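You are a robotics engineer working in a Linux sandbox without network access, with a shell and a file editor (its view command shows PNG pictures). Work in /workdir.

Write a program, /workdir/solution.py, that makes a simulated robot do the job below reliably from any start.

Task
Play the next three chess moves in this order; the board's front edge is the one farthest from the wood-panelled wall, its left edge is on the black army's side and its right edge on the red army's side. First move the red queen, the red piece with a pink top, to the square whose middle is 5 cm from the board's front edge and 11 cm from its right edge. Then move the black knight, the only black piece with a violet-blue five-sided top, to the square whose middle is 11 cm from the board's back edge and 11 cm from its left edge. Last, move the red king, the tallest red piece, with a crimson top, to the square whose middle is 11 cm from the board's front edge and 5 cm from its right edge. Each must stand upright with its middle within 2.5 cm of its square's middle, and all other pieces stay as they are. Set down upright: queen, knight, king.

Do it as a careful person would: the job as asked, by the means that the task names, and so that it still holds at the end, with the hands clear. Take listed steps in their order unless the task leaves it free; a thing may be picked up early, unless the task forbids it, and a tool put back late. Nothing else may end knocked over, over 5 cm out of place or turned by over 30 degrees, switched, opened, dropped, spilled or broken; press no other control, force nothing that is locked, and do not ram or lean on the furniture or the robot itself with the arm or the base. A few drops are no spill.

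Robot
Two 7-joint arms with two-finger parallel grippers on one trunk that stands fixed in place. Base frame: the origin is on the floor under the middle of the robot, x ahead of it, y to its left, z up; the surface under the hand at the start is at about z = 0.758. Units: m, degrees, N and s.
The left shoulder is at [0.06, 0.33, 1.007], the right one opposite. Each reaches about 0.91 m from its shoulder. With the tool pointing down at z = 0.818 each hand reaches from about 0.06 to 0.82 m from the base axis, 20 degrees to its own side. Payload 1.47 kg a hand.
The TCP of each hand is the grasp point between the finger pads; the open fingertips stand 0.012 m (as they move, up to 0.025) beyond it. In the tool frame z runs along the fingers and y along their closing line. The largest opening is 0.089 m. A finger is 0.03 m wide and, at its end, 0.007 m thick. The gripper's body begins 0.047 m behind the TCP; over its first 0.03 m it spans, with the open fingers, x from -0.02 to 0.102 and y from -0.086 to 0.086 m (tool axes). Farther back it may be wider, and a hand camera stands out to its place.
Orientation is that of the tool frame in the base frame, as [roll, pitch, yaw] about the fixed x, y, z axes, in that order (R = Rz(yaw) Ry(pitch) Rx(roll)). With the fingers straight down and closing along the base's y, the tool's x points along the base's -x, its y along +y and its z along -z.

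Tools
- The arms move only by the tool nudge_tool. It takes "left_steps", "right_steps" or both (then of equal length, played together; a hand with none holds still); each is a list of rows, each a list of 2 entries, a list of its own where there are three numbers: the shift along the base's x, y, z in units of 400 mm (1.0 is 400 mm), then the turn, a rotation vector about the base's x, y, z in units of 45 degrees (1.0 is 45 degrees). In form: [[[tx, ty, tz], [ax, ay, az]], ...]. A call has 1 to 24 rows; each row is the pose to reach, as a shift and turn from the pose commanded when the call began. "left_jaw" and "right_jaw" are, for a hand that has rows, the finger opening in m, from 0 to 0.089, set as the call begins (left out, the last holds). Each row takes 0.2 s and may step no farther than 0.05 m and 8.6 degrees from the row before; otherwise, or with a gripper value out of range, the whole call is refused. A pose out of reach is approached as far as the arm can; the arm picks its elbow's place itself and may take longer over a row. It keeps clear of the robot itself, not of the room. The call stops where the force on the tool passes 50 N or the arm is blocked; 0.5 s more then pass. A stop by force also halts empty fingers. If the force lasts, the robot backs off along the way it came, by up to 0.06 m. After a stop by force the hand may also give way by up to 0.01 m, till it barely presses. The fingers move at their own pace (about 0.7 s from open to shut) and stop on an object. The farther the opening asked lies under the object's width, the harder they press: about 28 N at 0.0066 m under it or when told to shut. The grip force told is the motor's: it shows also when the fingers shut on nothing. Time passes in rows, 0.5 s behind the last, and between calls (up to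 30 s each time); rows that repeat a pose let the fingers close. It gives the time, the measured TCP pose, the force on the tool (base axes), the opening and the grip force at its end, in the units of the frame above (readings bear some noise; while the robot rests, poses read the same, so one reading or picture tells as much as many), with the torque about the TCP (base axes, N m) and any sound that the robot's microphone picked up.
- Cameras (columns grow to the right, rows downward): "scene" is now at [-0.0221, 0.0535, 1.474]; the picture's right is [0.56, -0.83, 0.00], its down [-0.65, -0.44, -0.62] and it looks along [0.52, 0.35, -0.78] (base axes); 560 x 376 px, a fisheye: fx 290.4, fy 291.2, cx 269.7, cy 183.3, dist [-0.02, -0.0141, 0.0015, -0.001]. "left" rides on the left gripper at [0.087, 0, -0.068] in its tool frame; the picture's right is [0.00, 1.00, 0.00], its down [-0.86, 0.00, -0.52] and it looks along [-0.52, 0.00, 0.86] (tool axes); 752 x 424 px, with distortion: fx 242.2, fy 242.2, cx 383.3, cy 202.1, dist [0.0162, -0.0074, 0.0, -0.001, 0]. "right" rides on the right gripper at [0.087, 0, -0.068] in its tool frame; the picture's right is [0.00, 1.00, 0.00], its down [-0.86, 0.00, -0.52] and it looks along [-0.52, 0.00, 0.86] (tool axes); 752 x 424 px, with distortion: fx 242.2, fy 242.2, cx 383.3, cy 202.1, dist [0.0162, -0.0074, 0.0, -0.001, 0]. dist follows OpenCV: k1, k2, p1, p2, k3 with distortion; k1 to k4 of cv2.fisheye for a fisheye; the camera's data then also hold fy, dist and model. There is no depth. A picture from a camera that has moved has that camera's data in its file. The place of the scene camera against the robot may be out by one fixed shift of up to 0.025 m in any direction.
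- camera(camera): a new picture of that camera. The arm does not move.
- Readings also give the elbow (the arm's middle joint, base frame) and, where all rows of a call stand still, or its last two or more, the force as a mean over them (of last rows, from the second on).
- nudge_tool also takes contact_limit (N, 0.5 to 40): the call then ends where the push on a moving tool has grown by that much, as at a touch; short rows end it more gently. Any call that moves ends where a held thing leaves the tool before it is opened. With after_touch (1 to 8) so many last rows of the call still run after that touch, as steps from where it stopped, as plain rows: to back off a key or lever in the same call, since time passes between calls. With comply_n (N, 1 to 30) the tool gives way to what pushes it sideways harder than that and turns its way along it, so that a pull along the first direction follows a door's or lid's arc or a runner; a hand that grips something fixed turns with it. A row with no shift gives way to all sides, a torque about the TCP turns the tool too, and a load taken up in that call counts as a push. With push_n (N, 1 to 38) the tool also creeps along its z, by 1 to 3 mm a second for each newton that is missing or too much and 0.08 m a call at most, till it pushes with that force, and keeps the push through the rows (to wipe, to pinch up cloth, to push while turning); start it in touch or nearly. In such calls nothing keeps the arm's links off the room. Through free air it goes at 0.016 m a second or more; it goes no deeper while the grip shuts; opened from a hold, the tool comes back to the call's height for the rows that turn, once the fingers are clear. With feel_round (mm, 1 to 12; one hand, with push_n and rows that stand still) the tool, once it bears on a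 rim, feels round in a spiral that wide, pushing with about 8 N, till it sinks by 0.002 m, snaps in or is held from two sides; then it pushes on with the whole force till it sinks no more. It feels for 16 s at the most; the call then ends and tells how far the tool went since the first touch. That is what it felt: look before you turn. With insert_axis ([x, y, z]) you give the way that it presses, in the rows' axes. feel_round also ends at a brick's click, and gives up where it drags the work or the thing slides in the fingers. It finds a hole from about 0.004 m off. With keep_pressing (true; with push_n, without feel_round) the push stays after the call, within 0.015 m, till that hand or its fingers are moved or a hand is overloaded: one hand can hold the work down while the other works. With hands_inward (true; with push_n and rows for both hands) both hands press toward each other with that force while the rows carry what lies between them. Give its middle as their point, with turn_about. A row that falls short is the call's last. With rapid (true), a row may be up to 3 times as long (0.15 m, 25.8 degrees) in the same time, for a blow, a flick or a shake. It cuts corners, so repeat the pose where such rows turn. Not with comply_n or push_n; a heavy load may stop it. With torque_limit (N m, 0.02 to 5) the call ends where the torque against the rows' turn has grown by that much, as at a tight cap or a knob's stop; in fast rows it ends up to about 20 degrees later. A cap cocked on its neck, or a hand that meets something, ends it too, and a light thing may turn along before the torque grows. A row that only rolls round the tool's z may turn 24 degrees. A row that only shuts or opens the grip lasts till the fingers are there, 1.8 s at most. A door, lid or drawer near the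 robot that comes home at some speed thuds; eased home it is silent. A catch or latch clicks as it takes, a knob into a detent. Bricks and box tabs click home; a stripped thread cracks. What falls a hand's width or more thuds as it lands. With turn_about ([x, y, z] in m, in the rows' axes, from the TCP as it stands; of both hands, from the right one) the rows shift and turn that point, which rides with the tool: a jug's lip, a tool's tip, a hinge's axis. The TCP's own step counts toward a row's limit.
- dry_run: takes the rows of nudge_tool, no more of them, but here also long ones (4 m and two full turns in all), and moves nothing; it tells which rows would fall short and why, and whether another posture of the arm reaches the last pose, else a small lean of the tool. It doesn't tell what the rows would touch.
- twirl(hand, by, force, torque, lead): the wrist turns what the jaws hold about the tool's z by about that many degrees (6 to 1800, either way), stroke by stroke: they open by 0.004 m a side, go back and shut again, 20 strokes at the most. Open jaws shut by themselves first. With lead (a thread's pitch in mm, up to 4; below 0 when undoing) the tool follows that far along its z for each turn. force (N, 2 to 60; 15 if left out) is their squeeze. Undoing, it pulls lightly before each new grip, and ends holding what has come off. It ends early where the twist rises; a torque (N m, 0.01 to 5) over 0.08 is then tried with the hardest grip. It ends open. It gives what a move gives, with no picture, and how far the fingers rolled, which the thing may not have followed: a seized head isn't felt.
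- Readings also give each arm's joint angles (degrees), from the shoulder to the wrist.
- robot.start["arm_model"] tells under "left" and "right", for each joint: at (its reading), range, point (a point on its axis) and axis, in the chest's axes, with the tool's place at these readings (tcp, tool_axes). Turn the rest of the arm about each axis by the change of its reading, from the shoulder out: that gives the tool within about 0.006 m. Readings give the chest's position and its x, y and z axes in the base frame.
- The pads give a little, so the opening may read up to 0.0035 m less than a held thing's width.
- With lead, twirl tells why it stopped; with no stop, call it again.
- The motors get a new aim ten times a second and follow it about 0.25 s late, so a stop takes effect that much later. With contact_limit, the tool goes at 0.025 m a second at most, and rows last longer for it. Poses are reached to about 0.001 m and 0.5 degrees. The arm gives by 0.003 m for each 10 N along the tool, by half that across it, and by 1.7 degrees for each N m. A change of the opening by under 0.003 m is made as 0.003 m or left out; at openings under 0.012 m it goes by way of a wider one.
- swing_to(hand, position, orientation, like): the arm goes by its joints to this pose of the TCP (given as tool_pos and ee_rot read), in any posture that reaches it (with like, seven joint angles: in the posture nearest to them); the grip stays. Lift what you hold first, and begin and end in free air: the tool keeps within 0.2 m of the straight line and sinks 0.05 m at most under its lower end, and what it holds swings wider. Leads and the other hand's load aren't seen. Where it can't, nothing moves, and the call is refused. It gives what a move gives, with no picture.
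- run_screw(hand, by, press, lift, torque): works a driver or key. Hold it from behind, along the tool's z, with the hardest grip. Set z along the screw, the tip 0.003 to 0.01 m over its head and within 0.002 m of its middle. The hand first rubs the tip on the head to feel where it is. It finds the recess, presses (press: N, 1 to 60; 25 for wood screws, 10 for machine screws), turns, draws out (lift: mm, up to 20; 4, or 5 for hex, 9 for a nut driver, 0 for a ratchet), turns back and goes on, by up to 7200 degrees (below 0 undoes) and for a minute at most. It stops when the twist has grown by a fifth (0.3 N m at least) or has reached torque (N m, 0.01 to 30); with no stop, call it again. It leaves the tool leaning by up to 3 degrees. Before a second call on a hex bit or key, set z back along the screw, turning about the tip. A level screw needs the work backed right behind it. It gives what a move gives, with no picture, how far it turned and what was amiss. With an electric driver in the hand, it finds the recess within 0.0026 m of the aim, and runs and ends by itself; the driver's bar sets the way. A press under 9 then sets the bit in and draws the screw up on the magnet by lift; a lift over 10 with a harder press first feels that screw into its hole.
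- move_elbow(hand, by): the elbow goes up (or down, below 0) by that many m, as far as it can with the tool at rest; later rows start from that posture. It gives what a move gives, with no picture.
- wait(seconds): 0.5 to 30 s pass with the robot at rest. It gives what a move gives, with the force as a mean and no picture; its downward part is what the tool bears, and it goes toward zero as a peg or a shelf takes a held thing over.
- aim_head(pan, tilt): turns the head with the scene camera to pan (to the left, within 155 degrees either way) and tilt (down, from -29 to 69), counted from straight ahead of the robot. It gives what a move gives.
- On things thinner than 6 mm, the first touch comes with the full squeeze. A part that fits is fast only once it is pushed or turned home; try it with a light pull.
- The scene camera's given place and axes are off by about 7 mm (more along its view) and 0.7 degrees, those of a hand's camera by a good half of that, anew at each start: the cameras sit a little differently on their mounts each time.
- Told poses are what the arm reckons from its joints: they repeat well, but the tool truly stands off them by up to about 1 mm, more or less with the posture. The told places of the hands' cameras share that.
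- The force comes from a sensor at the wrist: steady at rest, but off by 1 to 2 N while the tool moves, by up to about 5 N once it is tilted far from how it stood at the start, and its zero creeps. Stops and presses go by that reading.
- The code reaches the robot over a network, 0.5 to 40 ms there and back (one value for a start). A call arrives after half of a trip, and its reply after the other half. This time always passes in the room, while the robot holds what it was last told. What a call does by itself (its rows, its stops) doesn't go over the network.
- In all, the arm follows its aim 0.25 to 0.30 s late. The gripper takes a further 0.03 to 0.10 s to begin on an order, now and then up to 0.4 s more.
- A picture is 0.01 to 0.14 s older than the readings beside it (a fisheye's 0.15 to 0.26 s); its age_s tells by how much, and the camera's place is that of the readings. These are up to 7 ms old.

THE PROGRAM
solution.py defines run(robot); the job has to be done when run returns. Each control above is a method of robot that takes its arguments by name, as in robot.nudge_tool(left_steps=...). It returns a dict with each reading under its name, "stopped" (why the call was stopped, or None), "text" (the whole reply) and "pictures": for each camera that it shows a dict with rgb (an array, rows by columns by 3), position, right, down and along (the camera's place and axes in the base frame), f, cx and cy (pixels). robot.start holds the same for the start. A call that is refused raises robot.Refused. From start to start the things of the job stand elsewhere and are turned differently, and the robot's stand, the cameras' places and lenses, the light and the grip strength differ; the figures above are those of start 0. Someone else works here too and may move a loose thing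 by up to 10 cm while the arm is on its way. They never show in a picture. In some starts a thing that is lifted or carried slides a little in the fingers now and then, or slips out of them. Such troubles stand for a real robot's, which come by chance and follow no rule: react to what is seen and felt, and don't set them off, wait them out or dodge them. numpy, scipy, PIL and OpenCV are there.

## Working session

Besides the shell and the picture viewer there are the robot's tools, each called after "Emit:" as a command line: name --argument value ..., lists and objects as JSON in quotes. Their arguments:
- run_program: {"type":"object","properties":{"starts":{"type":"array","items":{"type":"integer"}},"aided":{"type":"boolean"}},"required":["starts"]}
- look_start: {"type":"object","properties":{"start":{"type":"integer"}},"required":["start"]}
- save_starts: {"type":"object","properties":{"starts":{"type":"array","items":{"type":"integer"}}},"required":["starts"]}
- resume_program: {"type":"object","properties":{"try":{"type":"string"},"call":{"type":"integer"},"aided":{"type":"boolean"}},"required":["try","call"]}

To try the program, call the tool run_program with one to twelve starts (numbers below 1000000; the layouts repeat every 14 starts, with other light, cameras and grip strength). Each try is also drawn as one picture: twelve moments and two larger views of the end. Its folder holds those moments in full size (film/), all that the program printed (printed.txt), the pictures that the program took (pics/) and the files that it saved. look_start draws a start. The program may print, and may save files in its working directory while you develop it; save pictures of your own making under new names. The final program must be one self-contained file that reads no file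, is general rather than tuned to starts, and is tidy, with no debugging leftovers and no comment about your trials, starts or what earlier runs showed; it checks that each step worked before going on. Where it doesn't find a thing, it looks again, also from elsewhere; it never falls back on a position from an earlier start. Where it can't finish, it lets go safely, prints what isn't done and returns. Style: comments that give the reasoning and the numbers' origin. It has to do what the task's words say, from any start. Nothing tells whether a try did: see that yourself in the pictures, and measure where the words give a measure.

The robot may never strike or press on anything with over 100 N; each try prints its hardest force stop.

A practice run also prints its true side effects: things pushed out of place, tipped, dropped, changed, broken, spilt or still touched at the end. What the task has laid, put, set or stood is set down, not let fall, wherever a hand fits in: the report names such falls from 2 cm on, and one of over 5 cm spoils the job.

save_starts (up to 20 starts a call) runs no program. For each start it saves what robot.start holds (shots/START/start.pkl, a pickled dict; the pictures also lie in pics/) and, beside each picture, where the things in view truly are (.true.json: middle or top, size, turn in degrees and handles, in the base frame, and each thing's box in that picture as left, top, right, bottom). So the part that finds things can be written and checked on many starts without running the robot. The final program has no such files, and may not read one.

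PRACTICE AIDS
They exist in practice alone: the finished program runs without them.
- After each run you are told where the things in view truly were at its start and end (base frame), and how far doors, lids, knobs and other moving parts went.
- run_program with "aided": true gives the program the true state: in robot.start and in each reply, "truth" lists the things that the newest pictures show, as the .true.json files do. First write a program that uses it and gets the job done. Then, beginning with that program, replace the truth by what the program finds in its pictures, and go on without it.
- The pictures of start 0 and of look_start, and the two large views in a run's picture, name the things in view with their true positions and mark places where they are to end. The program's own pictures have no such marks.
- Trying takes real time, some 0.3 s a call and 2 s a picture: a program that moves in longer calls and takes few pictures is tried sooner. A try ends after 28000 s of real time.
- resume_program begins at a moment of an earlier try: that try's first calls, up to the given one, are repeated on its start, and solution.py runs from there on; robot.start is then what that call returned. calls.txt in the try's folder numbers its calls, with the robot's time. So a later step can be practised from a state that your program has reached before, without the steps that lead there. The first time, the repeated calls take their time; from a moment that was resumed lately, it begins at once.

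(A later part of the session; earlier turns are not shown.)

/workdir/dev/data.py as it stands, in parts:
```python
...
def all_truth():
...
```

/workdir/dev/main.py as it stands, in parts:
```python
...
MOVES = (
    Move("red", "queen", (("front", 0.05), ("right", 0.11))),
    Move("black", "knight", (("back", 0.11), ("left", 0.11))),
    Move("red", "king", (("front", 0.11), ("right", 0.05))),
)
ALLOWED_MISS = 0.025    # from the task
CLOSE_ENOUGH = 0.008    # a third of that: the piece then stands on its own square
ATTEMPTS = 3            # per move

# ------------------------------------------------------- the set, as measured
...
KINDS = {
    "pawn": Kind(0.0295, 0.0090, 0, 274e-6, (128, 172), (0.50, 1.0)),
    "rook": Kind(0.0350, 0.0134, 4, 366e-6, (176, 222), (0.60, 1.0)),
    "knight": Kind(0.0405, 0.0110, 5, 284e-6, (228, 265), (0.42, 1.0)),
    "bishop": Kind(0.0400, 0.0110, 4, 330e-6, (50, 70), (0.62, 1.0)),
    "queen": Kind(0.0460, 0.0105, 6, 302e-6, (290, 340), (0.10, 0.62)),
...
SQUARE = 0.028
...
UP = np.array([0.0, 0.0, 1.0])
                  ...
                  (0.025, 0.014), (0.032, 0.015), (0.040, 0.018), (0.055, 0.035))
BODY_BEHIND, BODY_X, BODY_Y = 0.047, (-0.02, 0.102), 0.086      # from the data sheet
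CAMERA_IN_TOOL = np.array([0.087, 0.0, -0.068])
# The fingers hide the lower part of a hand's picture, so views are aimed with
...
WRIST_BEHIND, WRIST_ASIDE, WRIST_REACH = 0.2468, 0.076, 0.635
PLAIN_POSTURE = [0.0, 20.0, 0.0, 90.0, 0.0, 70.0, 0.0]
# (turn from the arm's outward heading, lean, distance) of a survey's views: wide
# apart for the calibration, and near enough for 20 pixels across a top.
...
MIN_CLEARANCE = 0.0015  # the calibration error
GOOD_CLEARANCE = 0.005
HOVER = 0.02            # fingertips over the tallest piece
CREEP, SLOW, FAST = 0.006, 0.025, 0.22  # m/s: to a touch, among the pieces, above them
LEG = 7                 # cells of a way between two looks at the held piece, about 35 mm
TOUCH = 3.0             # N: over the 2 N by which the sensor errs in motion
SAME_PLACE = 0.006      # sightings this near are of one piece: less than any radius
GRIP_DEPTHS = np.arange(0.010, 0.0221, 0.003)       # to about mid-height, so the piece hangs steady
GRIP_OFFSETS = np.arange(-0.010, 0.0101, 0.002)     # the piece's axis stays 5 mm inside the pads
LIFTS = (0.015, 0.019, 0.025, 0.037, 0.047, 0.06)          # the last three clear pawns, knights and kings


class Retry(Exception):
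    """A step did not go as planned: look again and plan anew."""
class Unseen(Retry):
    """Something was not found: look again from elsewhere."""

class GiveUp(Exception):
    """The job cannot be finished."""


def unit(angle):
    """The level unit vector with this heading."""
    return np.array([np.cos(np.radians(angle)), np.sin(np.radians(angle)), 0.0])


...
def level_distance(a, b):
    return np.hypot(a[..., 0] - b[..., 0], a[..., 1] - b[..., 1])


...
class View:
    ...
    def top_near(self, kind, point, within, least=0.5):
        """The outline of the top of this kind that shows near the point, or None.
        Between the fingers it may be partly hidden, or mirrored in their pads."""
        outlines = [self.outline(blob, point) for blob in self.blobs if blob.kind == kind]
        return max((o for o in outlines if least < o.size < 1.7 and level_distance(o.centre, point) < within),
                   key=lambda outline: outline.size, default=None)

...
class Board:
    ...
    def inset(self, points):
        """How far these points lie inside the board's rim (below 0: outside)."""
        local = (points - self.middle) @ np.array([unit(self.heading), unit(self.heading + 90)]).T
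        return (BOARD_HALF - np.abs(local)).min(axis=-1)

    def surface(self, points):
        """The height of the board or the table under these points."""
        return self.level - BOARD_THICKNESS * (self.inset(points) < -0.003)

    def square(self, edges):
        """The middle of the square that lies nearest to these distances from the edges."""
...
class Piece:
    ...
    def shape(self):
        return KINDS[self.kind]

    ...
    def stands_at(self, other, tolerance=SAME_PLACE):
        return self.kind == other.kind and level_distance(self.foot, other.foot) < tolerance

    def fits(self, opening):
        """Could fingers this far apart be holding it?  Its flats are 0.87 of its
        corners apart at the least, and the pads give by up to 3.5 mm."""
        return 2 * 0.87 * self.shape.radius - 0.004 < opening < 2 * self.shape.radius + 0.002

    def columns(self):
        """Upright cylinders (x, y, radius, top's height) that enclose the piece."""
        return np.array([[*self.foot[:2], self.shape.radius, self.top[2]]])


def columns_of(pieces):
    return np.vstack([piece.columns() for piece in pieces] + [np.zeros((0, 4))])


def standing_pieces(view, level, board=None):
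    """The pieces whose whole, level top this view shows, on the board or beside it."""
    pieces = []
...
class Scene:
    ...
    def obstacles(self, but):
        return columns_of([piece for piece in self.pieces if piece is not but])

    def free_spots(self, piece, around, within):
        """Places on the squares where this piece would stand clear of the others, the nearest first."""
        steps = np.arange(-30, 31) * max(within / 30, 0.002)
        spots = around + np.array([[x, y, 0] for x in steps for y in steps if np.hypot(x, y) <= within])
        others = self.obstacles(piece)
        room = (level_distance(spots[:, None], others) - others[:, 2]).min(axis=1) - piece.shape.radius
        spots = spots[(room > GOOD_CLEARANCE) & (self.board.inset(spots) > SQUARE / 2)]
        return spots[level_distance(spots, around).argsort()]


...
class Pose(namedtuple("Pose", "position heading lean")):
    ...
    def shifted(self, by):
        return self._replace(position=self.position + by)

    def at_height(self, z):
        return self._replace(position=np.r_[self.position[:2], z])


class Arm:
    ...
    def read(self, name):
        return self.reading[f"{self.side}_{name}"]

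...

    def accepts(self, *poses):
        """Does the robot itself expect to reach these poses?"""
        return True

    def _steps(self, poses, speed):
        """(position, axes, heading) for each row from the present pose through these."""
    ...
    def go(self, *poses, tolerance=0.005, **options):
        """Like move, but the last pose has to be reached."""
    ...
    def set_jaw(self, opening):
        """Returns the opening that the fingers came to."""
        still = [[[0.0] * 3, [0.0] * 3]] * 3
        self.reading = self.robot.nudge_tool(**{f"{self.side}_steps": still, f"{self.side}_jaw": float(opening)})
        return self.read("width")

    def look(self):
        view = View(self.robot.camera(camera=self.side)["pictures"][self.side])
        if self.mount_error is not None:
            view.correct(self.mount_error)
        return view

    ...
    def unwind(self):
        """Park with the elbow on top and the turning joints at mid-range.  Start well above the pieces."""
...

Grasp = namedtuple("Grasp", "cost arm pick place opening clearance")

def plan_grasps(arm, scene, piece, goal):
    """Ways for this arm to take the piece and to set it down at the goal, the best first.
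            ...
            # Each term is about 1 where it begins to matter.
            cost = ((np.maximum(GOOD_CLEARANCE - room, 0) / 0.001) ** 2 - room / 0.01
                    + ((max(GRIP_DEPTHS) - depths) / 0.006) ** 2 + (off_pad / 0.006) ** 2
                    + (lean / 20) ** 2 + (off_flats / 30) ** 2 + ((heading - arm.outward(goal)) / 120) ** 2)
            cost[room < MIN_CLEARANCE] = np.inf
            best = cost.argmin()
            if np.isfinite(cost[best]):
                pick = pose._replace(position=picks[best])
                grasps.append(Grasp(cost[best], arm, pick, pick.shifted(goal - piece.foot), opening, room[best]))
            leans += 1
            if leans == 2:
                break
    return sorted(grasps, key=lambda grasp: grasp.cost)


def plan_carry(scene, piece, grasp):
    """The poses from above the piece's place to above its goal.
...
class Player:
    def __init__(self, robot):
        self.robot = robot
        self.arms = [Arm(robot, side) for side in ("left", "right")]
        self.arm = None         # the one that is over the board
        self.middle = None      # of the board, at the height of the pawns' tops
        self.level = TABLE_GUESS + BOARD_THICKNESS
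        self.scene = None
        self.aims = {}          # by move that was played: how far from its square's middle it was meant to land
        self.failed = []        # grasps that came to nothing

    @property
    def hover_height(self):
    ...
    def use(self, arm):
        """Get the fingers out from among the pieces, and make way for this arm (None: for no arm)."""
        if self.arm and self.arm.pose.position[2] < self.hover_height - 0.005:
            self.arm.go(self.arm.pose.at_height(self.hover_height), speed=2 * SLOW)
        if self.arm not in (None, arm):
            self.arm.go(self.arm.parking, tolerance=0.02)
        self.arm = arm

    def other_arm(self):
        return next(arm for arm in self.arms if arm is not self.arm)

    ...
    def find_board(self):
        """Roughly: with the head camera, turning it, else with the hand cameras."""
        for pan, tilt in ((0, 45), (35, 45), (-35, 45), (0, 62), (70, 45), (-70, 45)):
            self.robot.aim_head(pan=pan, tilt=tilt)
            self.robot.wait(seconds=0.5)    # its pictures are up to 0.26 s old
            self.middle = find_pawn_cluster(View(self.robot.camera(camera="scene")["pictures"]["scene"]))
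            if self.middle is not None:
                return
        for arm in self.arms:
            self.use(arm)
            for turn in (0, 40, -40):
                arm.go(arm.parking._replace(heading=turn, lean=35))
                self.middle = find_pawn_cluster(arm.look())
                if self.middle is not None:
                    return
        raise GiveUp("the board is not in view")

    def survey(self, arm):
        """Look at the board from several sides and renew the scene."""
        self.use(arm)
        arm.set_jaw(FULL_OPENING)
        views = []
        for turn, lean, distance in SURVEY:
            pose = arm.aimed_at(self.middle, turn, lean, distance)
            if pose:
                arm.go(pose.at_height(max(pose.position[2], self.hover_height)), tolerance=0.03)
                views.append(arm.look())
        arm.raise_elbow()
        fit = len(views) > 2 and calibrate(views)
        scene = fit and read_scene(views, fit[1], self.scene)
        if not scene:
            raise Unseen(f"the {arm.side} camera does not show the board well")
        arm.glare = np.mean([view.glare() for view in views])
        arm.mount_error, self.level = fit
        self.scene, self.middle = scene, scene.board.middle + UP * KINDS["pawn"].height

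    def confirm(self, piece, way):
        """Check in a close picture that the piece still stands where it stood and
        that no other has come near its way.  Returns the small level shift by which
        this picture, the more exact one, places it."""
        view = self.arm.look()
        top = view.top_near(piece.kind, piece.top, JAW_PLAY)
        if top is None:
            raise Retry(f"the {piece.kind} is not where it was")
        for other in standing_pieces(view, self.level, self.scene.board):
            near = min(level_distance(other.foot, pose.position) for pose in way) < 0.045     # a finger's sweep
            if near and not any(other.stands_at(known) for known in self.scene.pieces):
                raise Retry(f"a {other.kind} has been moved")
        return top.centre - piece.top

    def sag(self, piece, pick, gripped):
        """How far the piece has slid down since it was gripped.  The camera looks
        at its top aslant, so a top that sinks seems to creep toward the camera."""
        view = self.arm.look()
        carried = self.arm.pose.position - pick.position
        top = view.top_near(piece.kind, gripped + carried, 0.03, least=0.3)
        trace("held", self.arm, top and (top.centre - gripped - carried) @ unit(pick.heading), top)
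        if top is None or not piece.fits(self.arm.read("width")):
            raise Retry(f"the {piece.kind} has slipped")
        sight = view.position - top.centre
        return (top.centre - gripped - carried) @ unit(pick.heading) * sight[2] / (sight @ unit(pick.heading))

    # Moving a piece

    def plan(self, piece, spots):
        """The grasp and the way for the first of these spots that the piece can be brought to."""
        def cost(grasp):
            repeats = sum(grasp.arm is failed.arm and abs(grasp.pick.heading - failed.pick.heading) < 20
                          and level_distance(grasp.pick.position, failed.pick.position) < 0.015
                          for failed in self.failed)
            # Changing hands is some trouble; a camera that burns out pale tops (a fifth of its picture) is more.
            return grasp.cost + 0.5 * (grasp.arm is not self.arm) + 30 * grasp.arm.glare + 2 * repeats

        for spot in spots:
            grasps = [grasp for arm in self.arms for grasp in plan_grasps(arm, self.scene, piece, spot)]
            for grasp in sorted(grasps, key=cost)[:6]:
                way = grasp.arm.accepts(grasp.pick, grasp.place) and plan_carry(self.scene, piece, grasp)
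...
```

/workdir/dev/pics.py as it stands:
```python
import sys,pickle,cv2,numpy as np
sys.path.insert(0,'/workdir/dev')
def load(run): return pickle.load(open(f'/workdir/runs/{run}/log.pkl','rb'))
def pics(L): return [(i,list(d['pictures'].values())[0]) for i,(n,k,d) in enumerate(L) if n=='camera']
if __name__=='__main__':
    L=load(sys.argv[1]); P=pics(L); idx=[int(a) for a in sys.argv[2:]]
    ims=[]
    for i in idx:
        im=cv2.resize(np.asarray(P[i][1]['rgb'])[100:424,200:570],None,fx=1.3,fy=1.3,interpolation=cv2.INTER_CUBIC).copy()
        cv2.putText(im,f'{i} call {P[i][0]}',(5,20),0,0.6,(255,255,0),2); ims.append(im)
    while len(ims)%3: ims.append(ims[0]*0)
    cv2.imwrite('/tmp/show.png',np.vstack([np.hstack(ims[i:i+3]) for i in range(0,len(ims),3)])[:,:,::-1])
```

```bash
cd /workdir && cp dev/main.py dev/main_v12.py && ls dev runs | head -80 && cat dev/data.py && cat dev/t4.py && nproc
```

```text
dev:
base.py
calls.py
data.py
design.py
main.py
main_v12.py
p1.py
pics.py
show.py
t1.py
t2.py
t3.py
t4.py
t5.py
t6.py
t7.py
t8.py
t9.py
tail.py

runs:
002_start2
003_start0
003_start1
003_start10
003_start11
003_start13
003_start3
003_start4
003_start5
003_start6
003_start7
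003_start8
003_start9
008_start0
009_start1
009_start2
009_start3
009_start4
010_start10
010_start11
010_start12
010_start13
010_start5
010_start6
010_start7
010_start8
010_start9
011_start14
011_start15
011_start16
011_start5
012_start17
012_start18
012_start19
012_start20
012_start21
012_start22
012_start23
012_start24
012_start25
012_start26
import pickle, numpy as np
STARTS=[0,1,3,4,5,6,7,8,9,10,11,13]
def load(s): return pickle.load(open(f'/workdir/runs/003_start{s}/log.pkl','rb'))
def shift(L):
    return [t for t in L[0]['truth'] if 'g5' in t['name']][0]['top'][1]-0.034
def all_truth():
    T={}
    for s in STARTS:
        L=load(s); dy=shift(L)
        for l in L:
            for t in l['truth']:
                if 'centre' in t and t['name'].split()[-1] in('pawn','rook','knight','bishop','queen','king'):
                    c=np.array(t['centre'])-[0,dy,0]
                    k=[k for k in T if np.hypot(k[0]-c[0],k[1]-c[1])<0.004]
                    if not k: T[(c[0],c[1])]=(t['name'].split()[-1],t['foot_top_z'][1],t['yaw'])
    return T
import sys,glob,os; sys.path.insert(0,'/workdir/dev')
from pics import *
import main as m, data, pickle
if not os.path.exists('/tmp/T.pkl'): pickle.dump(data.all_truth(),open('/tmp/T.pkl','wb'))
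T=pickle.load(open('/tmp/T.pkl','rb')); TX=np.array(list(T))
def surveys(L,n=5):
    cur=[]
    for i,(nm,k,d) in enumerate(L):
        if nm=='camera' and k['camera']!='scene':
            p=d['pictures'][k['camera']]
            if p['position'][2]>0.985:
                cur.append(p)
                if len(cur)==n: yield k['camera'],cur; cur=[]
            else: cur=[]
if __name__=='__main__':
  for run in sorted(sum([glob.glob('runs/'+a+'*') for a in sys.argv[1:]],[])):
    L=load(os.path.basename(run)); seen=set(); print(run[5:],end=' ')
    for side,P in surveys(L):
        if side in seen: continue
        seen.add(side)
        V=[m.View(p) for p in P]; err,level=m.calibrate(V); sc=m.read_scene(V,level,None)
        dy=round((sc.board.middle[1]-0.05)/0.05)*0.05
        E=np.array([min((p.foot[:2]-[0,dy]-t for t in TX),key=np.linalg.norm) for p in sc.pieces]); E=E[np.linalg.norm(E,axis=1)<0.008]
        print(side[0],len(sc.pieces),(E.mean(0)*1e3).round(1),'max %.1f z %.1f'%(np.linalg.norm(E,axis=1).max()*1e3,(level-0.778)*1e3),(err[:3]*1e3).round(),np.degrees(err[3:]).round(1),end=' | ')
    print()
2
```

```bash
cd /workdir && cat > dev/mc.py <<'EOF'
import sys,os,pickle,time; sys.path.insert(0,'/workdir/dev')
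import numpy as np, main as m, data
if not os.path.exists('/tmp/T.pkl'): pickle.dump(data.all_truth(),open('/tmp/T.pkl','wb'))
T=pickle.load(open('/tmp/T.pkl','rb'))
class R: start=pickle.load(open('/workdir/shots/100/start.pkl','rb'))
def scene(dy=0):
    b=m.Board(np.array([0.700,0.050+dy,0.778]),0.0)
    P=[m.Piece(k,np.array([x,y+dy,0.778]),yaw+(180/m.KINDS[k].sides if m.KINDS[k].sides else 0)) for (x,y),(k,z,yaw) in T.items()]
    sc=m.Scene(b,P)
    for mv,xy in zip(m.MOVES,[(0.714,-0.052),(0.656,0.097),(0.685,-0.051)]):
        sc.movers[mv]=min(P,key=lambda p:np.hypot(p.foot[0]-xy[0],p.foot[1]-xy[1]-dy))
    return sc
def player(sc):
    p=m.Player(R); p.scene=sc; p.level=0.778; p.arm=p.arms[0]; return p
if __name__=='__main__':
    rng=np.random.default_rng(int(sys.argv[1])); gapmin=float(sys.argv[2]); bad=0;N=int(sys.argv[3])
    for it in range(N):
        dy=rng.choice([0,-0.05,-0.1]); sc=scene(dy); pl=player(sc)
        k=rng.integers(3); pc=sc.movers[m.MOVES[k]]; when=rng.integers(k+1)
        for j in range(when): sc.movers[m.MOVES[j]].foot=sc.board.square(m.MOVES[j].edges)
        while True:
            f=pc.foot+rng.uniform(0.03,0.1)*m.unit(rng.uniform(0,360)); o=sc.obstacles(pc)
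            ins=sc.board.inset(f)
            if (m.level_distance(f,o)-o[:,2]).min()-pc.shape.radius>gapmin and abs(ins)>0.012: break
        f[2]=sc.board.surface(f); pc.foot=f; res=[]; t=time.time()
        for mv in m.MOVES[when:]:
            piece=sc.movers[mv]; goal=sc.board.square(mv.edges)
            spots=sc.free_spots(piece,goal,m.ALLOWED_MISS-m.GOOD_CLEARANCE)
            plan=pl.plan(piece,spots[::max(len(spots)//4,1)])
            if plan is None: res.append(mv.kind+(' NOSPOT' if not len(spots) else ' NOGRASP')); break
            g,way=plan; piece.foot=piece.foot+g.place.position-g.pick.position
            res.append('%.0f/%.0f'%(1000*m.level_distance(piece.foot,goal),1000*(way[0].position[2]-g.pick.position[2])))
        b='NO' in res[-1]; bad+=b
        if b or '-v' in sys.argv: print(pc.kind,when,dy,(f-[0,dy,0]).round(3),res,'%.0fs'%(time.time()-t),flush=True)
    print('bad',bad,'of',N)
EOF
(timeout 550 python dev/mc.py 1 0.003 40 > /tmp/mc1.txt 2>&1 &) ; timeout 550 python dev/mc.py 2 0.01 30 -v > /tmp/mc2.txt 2>&1; sleep 20; cat /tmp/mc1.txt; echo; cat /tmp/mc2.txt
```

```text
bad 0 of 40

queen 0 -0.1 [ 0.734 -0.099  0.758] ['0/35', '0/15', '0/15'] 5s
queen 0 -0.05 [ 0.704 -0.123  0.758] ['0/39', '0/15', '0/15'] 5s
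queen 0 -0.1 [ 0.69  -0.016  0.778] ['0/15', '0/15', '0/15'] 5s
knight 1 -0.05 [0.563 0.114 0.758] ['0/35', '0/15'] 4s
knight 1 -0.1 [0.689 0.068 0.778] ['0/15', '0/15'] 3s
king 1 -0.05 [ 0.63  -0.088  0.758] ['0/15', '0/35'] 4s
knight 1 -0.1 [0.703 0.059 0.778] ['0/15', '0/15'] 3s
knight 0 -0.05 [0.633 0.036 0.778] ['queen NOSPOT'] 0s
knight 0 -0.1 [0.712 0.088 0.778] ['0/25', '0/15', '0/15'] 5s
knight 0 -0.1 [0.672 0.07  0.778] ['0/25', '0/15', '0/15'] 3s
knight 0 -0.1 [0.604 0.05  0.778] ['0/19', '0/15', '0/15'] 4s
knight 1 0.0 [0.702 0.075 0.778] ['0/15', '0/15'] 3s
queen 0 -0.1 [ 0.705 -0.022  0.778] ['0/15', '0/15', '0/15'] 3s
knight 0 -0.1 [0.601 0.089 0.778] ['0/25', '0/15', '0/15'] 3s
queen 0 -0.05 [ 0.723 -0.121  0.758] ['0/35', '0/15', '0/15'] 4s
queen 0 -0.1 [ 0.777 -0.096  0.758] ['0/35', '0/15', '0/15'] 5s
king 0 -0.1 [ 0.724 -0.128  0.758] ['0/15', '0/15', '0/35'] 4s
king 1 -0.1 [ 0.607 -0.111  0.758] ['0/15', '0/35'] 4s
king 2 0.0 [0.668 0.015 0.778] ['0/15'] 2s
knight 0 0.0 [0.681 0.08  0.778] ['0/19', '0/15', '0/15'] 5s
king 1 -0.1 [0.75  0.008 0.778] ['0/15', '0/15'] 3s
queen 0 0.0 [0.717 0.044 0.778] ['0/15', '0/15', '0/15'] 4s
knight 1 -0.1 [0.717 0.047 0.778] ['0/15', '0/15'] 2s
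queen 0 -0.1 [ 0.708 -0.132  0.758] ['0/35', '0/15', '0/15'] 4s
king 2 -0.05 [ 0.655 -0.092  0.758] ['0/35'] 1s
queen 0 0.0 [ 0.706 -0.146  0.758] ['0/39', '0/15', '0/15'] 4s
knight 1 -0.1 [0.673 0.067 0.778] ['0/15', '0/15'] 2s
king 2 -0.05 [ 0.673 -0.135  0.758] ['0/35'] 1s
knight 1 0.0 [0.706 0.057 0.778] ['0/15', '0/15'] 2s
queen 0 -0.1 [ 0.727 -0.093  0.758] ['0/35', '0/15', '0/15'] 4s
bad 1 of 30
```

```bash
cd /workdir && for d in runs/012_start*; do echo $d; grep -v '^$' $d/printed.txt | cut -c1-200 | head -8; done 2>/dev/null | head -90; ls runs/012_start17
```

```text
runs/012_start17
 S l 31 [121, 66, 30]
 S r 31 [121, 66, 30]
queen 714,-52 r h4 l10 r5.2 d22 up19 sh -0,-0 -0,-0|20.8 -0|20.8 -0|20.8 0|20.8 -0|20.8 0|down -0.4 S r 31 [1, 66, 29]
knight 654,97 l h-90 l10 r5.4 d22 up15 sh 1,0 1,1|20.4 0|20.4 1|20.4 1|down 0.9 S l 31 [1, 1, 30]
king 684,-52 r h5 l5 r5.8 d22 up15 sh 2,1 3,1|19.6 1|19.6 1|down 0.5 S r 31 [1, 1, 1]
runs/012_start18
 S r 31 [121, 66, 29]
queen 714,-152 r h8 l0 r5.9 d22 up25 sh 1,-0 1,-0|20.7 -0|20.7 0|20.7 0|20.7 -0|20.7 1|down 0.3 S r 31 [0, 66, 29]
knight 655,-2 r h87 l15 r5.0 d22 up15 sh -1,0 -1,-0|20.5 0|20.5 1|20.5 1|down 0.5 S r 31 [0, 1, 29]
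king 684,-151 r h5 l0 r6.4 d22 up15 sh 2,-0 3,-0|19.6 -1|19.6 -0|down -0.3 S r 31 [1, 0, 2]
runs/012_start19
 S l 31 [121, 66, 29]
 S r 31 [122, 66, 30]
queen 713,-103 r h8 l5 r5.0 d22 up25 sh 0,0 -1,0|20.8 0|20.8 0|20.8 -0|20.8 0|20.8 -0|down 0.3 S r 31 [0, 66, 30]
knight 654,47 l h-90 l20 r5.4 d19 up15 sh 0,0 0,0|20.4 1|20.4 0|20.4 0|down 0.4 S l 31 [1, 1, 29]
king 684,-102 r h5 l0 r6.5 d22 up15 sh 1,-0 1,0|19.6 -1|19.6 -1|19.6 -1|down -0.2 S r 31 [1, 1, 1]
runs/012_start20
 S l 31 [121, 66, 29]
 S r 31 [122, 66, 30]
queen 715,-52 r h4 l10 r5.5 d22 up19 sh -1,-0 -0,-0|20.8 -0|20.8 -0|20.8 0|20.8 -0|20.8 -0|down -0.3 S r 31 [1, 66, 30]
knight 654,97 l h-90 l10 r5.2 d22 up15 sh 1,-1 1,-2|20.3 -1|20.3 -0|20.3 -0|down -0.4 S l 31 [1, 2, 29]
king 685,-51 r h5 l5 r5.0 d22 up15 sh -0,-0 0,-0|19.5 -1|19.5 -0|19.5 -0|down 0.5 S r 31 [1, 1, 0]
runs/012_start21
 S r 31 [121, 66, 30]
queen 713,-151 r h8 l0 r5.9 d22 up25 sh 1,0 1,-0|20.8 -0|20.8 -0|20.8 -0|19.2 0|19.2 0|down 0.4 S r 31 [1, 66, 29]
knight 655,-2 r h87 l15 r5.1 d22 up15 sh -0,0 -0,0|20.4 -0|20.4 1|20.4 1|down 0.0 S r 31 [1, 0, 29]
king 684,-151 r h5 l0 r6.2 d22 up15 sh 1,-0 2,-0|19.6 -1|19.6 -0|19.6 -0|down -0.0 S r 31 [1, 0, 2]
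runs/012_start22
 S l 31 [121, 66, 29]
 S r 31 [122, 66, 30]
queen 714,-103 r h8 l5 r5.1 d22 up25 sh -1,1 -2,0|20.9 1|20.9 1|20.9 1|20.9 1|20.9 1|down 0.6 S r 31 [2, 66, 30]
knight 654,47 l h-90 l20 r5.6 d19 up15 sh 1,-1 1,-1|20.5 1|20.5 1|20.5 0|down -0.2 S l 31 [2, 1, 29]
king 684,-101 r h5 l0 r6.7 d22 up15 sh 0,-1 -1,-1|19.6 0|19.6 0|19.6 0|down 0.5 S r 31 [2, 1, 0]
runs/012_start23
 S l 31 [121, 66, 29]
 S r 31 [122, 66, 30]
queen 714,-52 r h4 l10 r5.6 d22 up19 sh -0,0 -1,0|20.7 0|20.7 0|20.7 0|20.7 0|20.7 -0|down 0.1 S r 31 [1, 66, 30]
knight 654,98 l h-90 l10 r5.4 d22 up15 sh -1,-3 -0,-3|20.4 -0|20.4 1|20.4 0|down 0.0 S l 31 [1, 2, 29]
king 683,-51 r h5 l5 r5.1 d22 up15 sh -0,1 -1,1|19.7 -0|19.7 0|19.7 0|down 0.7 S r 31 [1, 2, 1]
runs/012_start24
 S r 31 [121, 66, 29]
queen 714,-152 r h8 l0 r6.1 d22 up25 sh 0,-0 1,-1|20.7 0|20.7 0|20.7 0|20.7 0|20.7 -0|down -0.0 S r 31 [1, 66, 29]
knight 655,-3 r h87 l15 r4.7 d22 up15 sh 0,1 0,1|20.4 0|20.4 -0|20.4 -0|down 0.3 S r 31 [1, 1, 29]
king 685,-151 r h5 l0 r5.9 d22 up15 sh 0,-1 2,-1|19.6 -1|19.6 0|19.6 0|down 1.0 S r 31 [1, 1, 2]
runs/012_start25
 S r 31 [121, 66, 29]
queen 714,-102 r h8 l5 r5.0 d22 up25 sh 1,0 1,-0|20.8 -0|20.8 -1|20.8 -1|20.8 -1|20.8 -1|down -0.4 S r 31 [0, 66, 29]
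 S l 31 [2, 67, 30]
knight 654,47 l h-90 l20 r5.6 d19 up15 sh 0,0 0,0|20.5 1|20.5 1|20.5 1|down 0.4 S l 31 [1, 2, 30]
king 685,-101 r h5 l0 r6.4 d22 up15 sh 1,0 1,0|19.5 -1|19.5 -1|19.5 -1|down -0.1 S r 31 [0, 2, 1]
runs/012_start26
 S r 31 [121, 66, 30]
queen 714,-101 r h8 l5 r5.0 d22 up25 sh 0,-1 0,-1|20.7 0|20.7 0|20.7 1|20.7 -0|20.7 -0|down 0.2 S r 31 [2, 66, 29]
 S l 31 [1, 67, 30]
knight 656,48 l h-89 l20 r5.6 d19 up15 sh 1,0 1,0|20.4 0|20.4 1|20.4 0|down -0.1 S l 31 [1, 1, 30]
king 686,-101 r h5 l0 r6.7 d22 up15 sh 1,0 3,0|19.6 -1|19.6 -1|19.6 -1|down -0.2 S r 31 [2, 1, 1]
calls.txt
film
film.png
log.pkl
pics
printed.txt
solution.py
```

```bash
cd /workdir && python - <<'EOF'
import pickle,glob,numpy as np
A=[]
for f in glob.glob('shots/*/start.pkl'):
    s=pickle.load(open(f,'rb')); A.append(np.r_[s['left_tool_pos'],s['right_tool_pos'],s['left_ee_rot'],s['right_ee_rot'],s['chest position']])
A=np.array(A); np.set_printoptions(precision=3,suppress=True,linewidth=200)
print(len(A)); print(A.min(0)); print(A.max(0))
EOF
cat runs/012_start18/calls.txt | cut -c1-110 | sed -n '1,60p'
```

```text
94
[   0.409    0.077    0.939    0.356   -0.343    0.943 -180.      -0.3   -180.    -180.      -0.1   -180.      -0.      -0.       1.007]
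[  0.623   0.259   1.048   0.619  -0.137   1.048 180.      0.1   180.    180.      0.4   180.      0.      0.      1.007]
1 3.5 s swing_to
2 6.8 s swing_to
3 8.0 s aim_head
4 8.9 s wait
5 8.9 s camera
6 10.2 s nudge_tool
7 12.9 s nudge_tool
8 12.9 s camera
9 15.8 s nudge_tool
10 15.8 s camera
11 18.6 s nudge_tool
12 18.6 s camera
13 21.4 s nudge_tool
14 21.4 s camera
15 24.3 s nudge_tool
16 24.3 s camera
17 25.2 s move_elbow
18 30.6 s nudge_tool
19 32.2 s nudge_tool
20 32.2 s camera
21 35.4 s nudge_tool
22 35.4 s camera
23 36.9 s nudge_tool
24 38.8 s nudge_tool
25 38.8 s camera
26 41.7 s nudge_tool
27 41.7 s camera
28 45.1 s nudge_tool
29 45.1 s camera
30 47.6 s nudge_tool
31 47.6 s camera
32 50.6 s nudge_tool
33 50.6 s camera
34 55.8 s nudge_tool
35 57.1 s nudge_tool
36 59.1 s nudge_tool
37 60.6 s nudge_tool
38 62.6 s nudge_tool
39 62.6 s camera
40 65.4 s nudge_tool
41 65.4 s camera
42 68.3 s nudge_tool
43 68.3 s camera
44 71.1 s nudge_tool
45 71.1 s camera
46 74.0 s nudge_tool
47 74.0 s camera
48 75.1 s move_elbow
49 80.1 s nudge_tool
50 82.9 s nudge_tool
51 82.9 s camera
52 86.3 s nudge_tool
53 86.3 s camera
54 87.8 s nudge_tool
55 89.3 s nudge_tool
56 89.3 s camera
57 92.6 s nudge_tool
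58 92.6 s camera
59 95.6 s nudge_tool
60 95.6 s camera
```

```bash
cd /workdir && python - <<'EOF'
import re
s=open('dev/main.py').read()
def rep(a,b):
    global s
    assert s.count(a)==1,(s.count(a),a)
    s=s.replace(a,b)
rep("ATTEMPTS = 3            # per move\n","ROUNDS = 20             # of survey and move: five are needed, the rest is for mishaps\n")
rep("BODY_BEHIND, BODY_X, BODY_Y = 0.047, (-0.02, 0.102), 0.086      # from the data sheet\n","")
rep("PLAIN_POSTURE = [0.0, 20.0, 0.0, 90.0, 0.0, 70.0, 0.0]\n",
    "PLAIN_POSTURE = [0.0, 20.0, 0.0, 90.0, 0.0, 70.0, 0.0]     # arm in one upright plane, fingers down\n")
rep("LIFTS = (0.015, 0.019, 0.025, 0.037, 0.047, 0.06)          # the last three clear pawns, knights and kings\n",
    "# Of a carried piece's foot over the board.  The first leaves room for a slide in\n"
    "# the fingers; the last three pass over pawns, knights and kings with 7 mm to spare.\n"
    "LIFTS = (0.015, 0.019, 0.025, 0.037, 0.048, 0.058)\n")
rep('''
    def columns(self):
        """Upright cylinders (x, y, radius, top's height) that enclose the piece."""
        return np.array([[*self.foot[:2], self.shape.radius, self.top[2]]])


def columns_of(pieces):
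    return np.vstack([piece.columns() for piece in pieces] + [np.zeros((0, 4))])
''','''

def columns_of(pieces):
    """The upright cylinders (x, y, radius, top's height) that enclose these pieces."""
    return np.reshape([[*piece.foot[:2], piece.shape.radius, piece.top[2]] for piece in pieces], (-1, 4))
''')
rep('''    def accepts(self, *poses):
        """Does the robot itself expect to reach these poses?"""
        return True

''','')
rep('"cost arm pick place opening clearance"','"cost arm pick place opening"')
rep("opening, room[best]))","opening))")
rep("room = (level_distance(spots[:, None], others) - others[:, 2]).min(axis=1) - piece.shape.radius",
    "room = (level_distance(spots[:, None], others) - others[:, 2]).min(axis=1, initial=1) - piece.shape.radius")
i=s.index("    def confirm(self, piece, way):")
s=s[:i]+'''    def confirm(self, piece, way):
        """Check in a close picture that the piece still stands where it stood and
        that no other has come near its way.  Returns the small level shift by which
        this picture, taken from where the hand works, places it."""
        view = self.arm.look()
        top = view.top_near(piece.kind, piece.top, SAME_PLACE)
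        if top is None:
            raise Retry(f"the {piece.kind} is not where it was")
        shift = top.centre - piece.top
        for other in standing_pieces(view, self.level, self.scene.board):
            other.foot -= shift
            near = min(level_distance(other.foot, pose.position) for pose in way) < FINGERS_SWEEP
            if near and not any(other.stands_at(known) for known in self.scene.pieces):
                raise Retry(f"a {other.kind} has been moved")
        return shift

    def sag(self, piece, held_at):
        """How far the piece's top has slid down from its place in the hand (counted
        from the TCP).  The camera sees it aslant, so as it sinks it seems to come nearer."""
        if not piece.fits(self.arm.read("width")):
            raise Retry(f"the {piece.kind} has slipped out")
        view, pose = self.arm.look(), self.arm.pose
        top = view.top_near(piece.kind, pose.position + held_at, 0.03, least=0.3)
        if top is None:     # in deep shadow, say; the fingers still feel it
            return 0.0
        sight = view.position - top.centre
        nearer = (top.centre - pose.position - held_at) @ unit(pose.heading)
        return min(nearer * sight[2] / (sight @ unit(pose.heading)), max(GRIP_DEPTHS))

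    # Moving a piece

    def plan(self, piece, spots):
        """The grasp and the way for the first of these spots that the piece can be
        brought to, or None.  About four are tried, spread over the list."""
        def cost(grasp):
            repeats = sum(grasp.arm is failed.arm and abs(grasp.pick.heading - failed.pick.heading) < 20
                          and level_distance(grasp.pick.position, failed.pick.position) < 0.015
                          for failed in self.failed)
            # Changing hands is some trouble; a camera that burns out pale tops (a fifth of its picture) is more.
            return grasp.cost + 0.5 * (grasp.arm is not self.arm) + 30 * grasp.arm.glare + 2 * repeats

        for spot in spots[::max(len(spots) // 4, 1)]:
            grasps = [grasp for arm in self.arms for grasp in plan_grasps(arm, self.scene, piece, spot)]
            for grasp in sorted(grasps, key=cost)[:6]:
                way = plan_carry(self.scene, piece, grasp)
                if way:
                    return grasp, way
        return None

    def transfer(self, piece, grasp, way):
        """Take the piece, lead it along the way and set it down.  Returns False if
        that has to wait for a survey, which calibrates this hand's camera."""
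        arm = grasp.arm
        self.use(arm)
        if arm.mount_error is None:
            return False
        self.failed.append(grasp)       # till it has worked
        arm.set_jaw(grasp.opening)
        arm.go(grasp.pick.at_height(self.hover_height), tolerance=0.001)
        shift = self.confirm(piece, way)
        pick = grasp.pick.shifted(shift)
        arm.go(pick.at_height(self.hover_height), pick, speed=SLOW, contact_limit=TOUCH, tolerance=0.0015)
        held_at = piece.top + self.confirm(piece, way) - pick.position
        # The shift holds for the piece and its neighbours, not for the goal.
        way = [pose.shifted(shift * share) for pose, share in zip(way, np.linspace(1, 0, len(way)))]
        try:
            if not piece.fits(arm.set_jaw(0)):
                raise Retry(f"the fingers did not close on the {piece.kind}")
            sag = 0.0       # the hand rises by as much, or the piece would drag
            for leg in [way[:1]] + [way[start:start + LEG] for start in range(1, len(way), LEG)]:
                arm.go(*[pose.shifted(UP * sag) for pose in leg], speed=SLOW, tolerance=0.002)
                sag = max(sag, self.sag(piece, held_at))
        finally:
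            landed = self.let_go(piece, grasp)
        if not landed:
            raise Retry(f"the {piece.kind} was not felt to touch down")
        self.failed.pop()
        return True

    def let_go(self, piece, grasp):
        """Lower the piece, if it is still held, and open the fingers.  Returns whether it was felt to touch down."""
        arm = grasp.arm
        surface = self.scene.board.surface(arm.pose.position + piece.foot - grasp.pick.position)
        # It should land as far under the TCP as it stood; 6 mm more allow for a slide upward.
        lowest = arm.pose.at_height(surface + grasp.pick.position[2] - piece.foot[2] - 0.006)
        landed = piece.fits(arm.read("width")) and arm.move(lowest, speed=CREEP, contact_limit=TOUCH)
        landed = landed and piece.fits(arm.read("width"))       # a loss of the piece stops the arm too
        arm.set_jaw(grasp.opening)
        return landed

    def play(self, move):
        """Make this move or, if there is no room for it, try to make some."""
        scene, piece = self.scene, self.scene.movers.get(move)
        if piece is None:
            raise Unseen(f"the {move.army} {move.kind} is not to be seen standing")
        goal = scene.board.square(move.edges)
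        # If the square's middle is taken, the piece goes as near to it as there is room.
        plan = self.plan(piece, scene.free_spots(piece, goal, ALLOWED_MISS - GOOD_CLEARANCE))
        if plan is None:
            self.make_room(move, (piece.foot, goal))
        elif self.transfer(piece, *plan):
            grasp, _ = plan
            self.aims[move] = level_distance(piece.foot + grasp.place.position - grasp.pick.position, goal)

    def make_room(self, move, ends):
        """Put a piece aside that stands at an end of this move.  Only one that is still to move may be touched."""
        scene = self.scene
        for later in MOVES[MOVES.index(move) + 1:]:
            piece = scene.movers.get(later)
            if piece and min(level_distance(piece.foot, end) for end in ends) < FINGERS_SWEEP:
                keep_free = [*ends, *(scene.board.square(other.edges) for other in MOVES)]
                spots = [spot for spot in scene.free_spots(piece, piece.foot, 4 * SQUARE)
                         if min(level_distance(spot, point) for point in keep_free) > FINGERS_SWEEP]
                plan = self.plan(piece, spots)
                if plan:
                    self.transfer(piece, *plan)
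                    return
        raise Retry(f"there is no room to move the {move.army} {move.kind}")

    def is_done(self, move):
        """Was its piece set down, and does the last survey show it upright on its square?"""
        piece = self.scene and self.scene.movers.get(move)
        if not piece or move not in self.aims:
            return False
        miss = level_distance(piece.foot, self.scene.board.square(move.edges))
        return miss < min(self.aims[move] + CLOSE_ENOUGH, ALLOWED_MISS - MIN_CLEARANCE)

    def play_all(self):
        for arm in self.arms:
            arm.unwind()
        self.find_board()
        arm = min(self.arms, key=lambda arm: level_distance(arm.shoulder, self.middle))
        for _ in range(ROUNDS):
            try:
                self.survey(arm)
                move = next((move for move in MOVES if not self.is_done(move)), None)
                if move is None:
                    return
                self.play(move)
                arm = self.arm
            except (Retry, self.robot.Refused) as reason:
                print(f"Looking again: {reason}.")
                arm = self.other_arm() if isinstance(reason, Unseen) else self.arm

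    def report(self):
        """Print what the last survey does not show as done."""
        for move in MOVES:
            print(f"The {move.army} {move.kind}'s move is {'done' if self.is_done(move) else 'NOT done'}.")
        for piece in self.bystanders:
            if not any(piece.stands_at(other) for other in self.scene.pieces):
                print(f"The {piece.kind} that stood at {piece.foot.round(3)} is no longer seen there.")


def run(robot):
    player = Player(robot)
    # However the play ends, the fingers are open by then; the hand still has to clear the board.
    for step in (player.play_all, lambda: player.use(None)):
        try:
            step()
        except (Retry, robot.Refused) as reason:
            print(f"Giving up: {reason}.")
    player.report()
'''
rep('''class GiveUp(Exception):
    """The job cannot be finished."""


''','')
rep('raise GiveUp("the board is not in view")','raise Unseen("the board is not in view")')
rep('''        self.failed = []        # grasps that came to nothing
''','''        self.failed = []        # grasps that came to nothing
        self.bystanders = []    # the pieces that have to stay, as first seen
''')
rep('''        arm.mount_error, self.level = fit
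''','''        arm.mount_error, self.level = fit
        self.bystanders = self.bystanders or [piece for piece in scene.pieces
                                              if piece not in scene.movers.values() and len(piece.seen_in) > 2]
''')
rep('''GOOD_CLEARANCE = 0.005
''','''GOOD_CLEARANCE = 0.005  # three times that
FINGERS_SWEEP = 0.045   # from a held piece's axis to that of a neighbour which no finger can touch
''')
open('dev/main.py','w').write(s)
EOF
python -m pyflakes dev/main.py 2>/dev/null || python -c "import ast;ast.parse(open('/workdir/dev/main.py').read())"; grep -n trace dev/main.py; awk 'length>120' dev/main.py
```

```text
(no output)
```

```bash
cd /workdir && cat > dev/tail.py <<'EOF'


# ---- development only
import pickle as _pickle
_LOG = []
FAULTS = None
def _r(a): return ','.join('%.0f' % (x * 1000) for x in a)
_transfer, _survey, _sag, _letgo = Player.transfer, Player.survey, Player.sag, Player.let_go
_F = dict(kind=None)
def transfer(self, piece, g, way):
    if g.arm.mount_error is not None and _F["kind"] in ("moved", "blocked") and piece.kind == _F["piece"]:
        kind, _F["kind"] = _F["kind"], None
        rng = _F["rng"]; sc = self.scene
        victim = piece if kind == "moved" else sc.movers[MOVES[1]]
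        while True:
            f = victim.foot + rng.uniform(0.02, 0.1) * unit(rng.uniform(0, 360)) if kind == "moved" else sc.board.square(MOVES[0].edges) + rng.uniform(-.003, .003, 3)
            o = sc.obstacles(victim)
            if (level_distance(f, o) - o[:, 2]).min() - victim.shape.radius > 0.005 and abs(sc.board.inset(f)) > 0.014:
                f[2] = sc.board.surface(f)
                arms, self.arms = self.arms, [g.arm]
                p = self.plan(victim, [f]); self.arms = arms
                if p: break
        print("FAULT", kind, victim.kind, "to", _r(f), end=" ")
        _transfer(self, victim, *p); self.use(self.arm); print()
        if kind == "blocked": raise Retry("(injected)")
    if g.arm.mount_error is not None:
        print(piece.kind, _r(piece.foot), g.arm.side[0], "h%.0f l%.0f up%.0f" % (g.pick.heading, g.pick.lean, (way[0].position[2] - g.pick.position[2]) * 1000), end=" ")
    _F["legs"] = 0; _F["opening"] = g.opening
    return _transfer(self, piece, g, way)
def survey(self, arm):
    _survey(self, arm); p = self
    print(" S", p.arm.side[0], len(p.scene.pieces), [m in p.scene.movers and round(1000 * level_distance(p.scene.movers[m].foot, p.scene.board.square(m.edges))) for m in MOVES])
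def sag(self, piece, held_at):
    _F["legs"] += 1
    if _F["kind"] == "drop" and piece.kind == _F["piece"] and _F["legs"] == _F["leg"]:
        _F["kind"] = None; print("FAULT drop", end=" ")
        self.arm.set_jaw(_F["opening"]); self.arm.set_jaw(0)
    if _F["kind"] == "slide" and piece.kind == _F["piece"] and _F["legs"] == 1:
        _F["kind"] = None; print("FAULT slide", end=" "); a = self.arm; p = a.pose
        a.move(p.shifted(-0.03 * UP), speed=CREEP, contact_limit=TOUCH); a.set_jaw(_F["opening"]); a.move(a.pose.shifted(0.008 * UP), speed=SLOW); a.set_jaw(0); a.move(p, speed=SLOW)
    s = _sag(self, piece, held_at); print("|%.1f %.0f" % (self.arm.read("width") * 1000, s * 1000), end=""); return s
def let_go(self, piece, g):
    out = _letgo(self, piece, g); print("|down %.1f" % ((g.arm.pose.position - g.place.position)[2] * 1000), bool(out), end=""); return out
Player.transfer, Player.survey, Player.sag, Player.let_go = transfer, survey, sag, let_go
_run = run
class _Rec:
    def __init__(s, robot): s._r = robot; s.start = robot.start; s.Refused = robot.Refused
    def __getattr__(s, name):
        def call(**kw):
            out = getattr(s._r, name)(**kw)
            d = {k: v for k, v in dict(out).items() if k != "pictures"}
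            d["pictures"] = {k: dict(v) for k, v in out["pictures"].items()}
            _LOG.append((name, kw, d))
            return out
        return call
def run(robot):
    if FAULTS:
        rng = np.random.default_rng(int(np.asarray(robot.start["pictures"]["scene"]["rgb"], int).sum()))
        _F.update(kind=str(rng.choice(FAULTS)), piece=str(rng.choice(["queen", "knight", "king"])), rng=rng, leg=int(rng.integers(1, 3)))
        if _F["kind"] == "blocked": _F["piece"] = "queen"
    try:
        _run(_Rec(robot))
    finally:
        _pickle.dump(_LOG, open("log.pkl", "wb"))
EOF
cat > dev/mk.sh <<'EOF'
#!/bin/bash
cd /workdir; cat dev/main.py dev/tail.py | sed "s/^FAULTS = None/FAULTS = ${1:-None}/" > solution.py
EOF
chmod +x dev/mk.sh; dev/mk.sh '["drop"]'; grep -n '^FAULTS' solution.py; python -c "import solution"
```

```text
1025:FAULTS = ["drop"]
```

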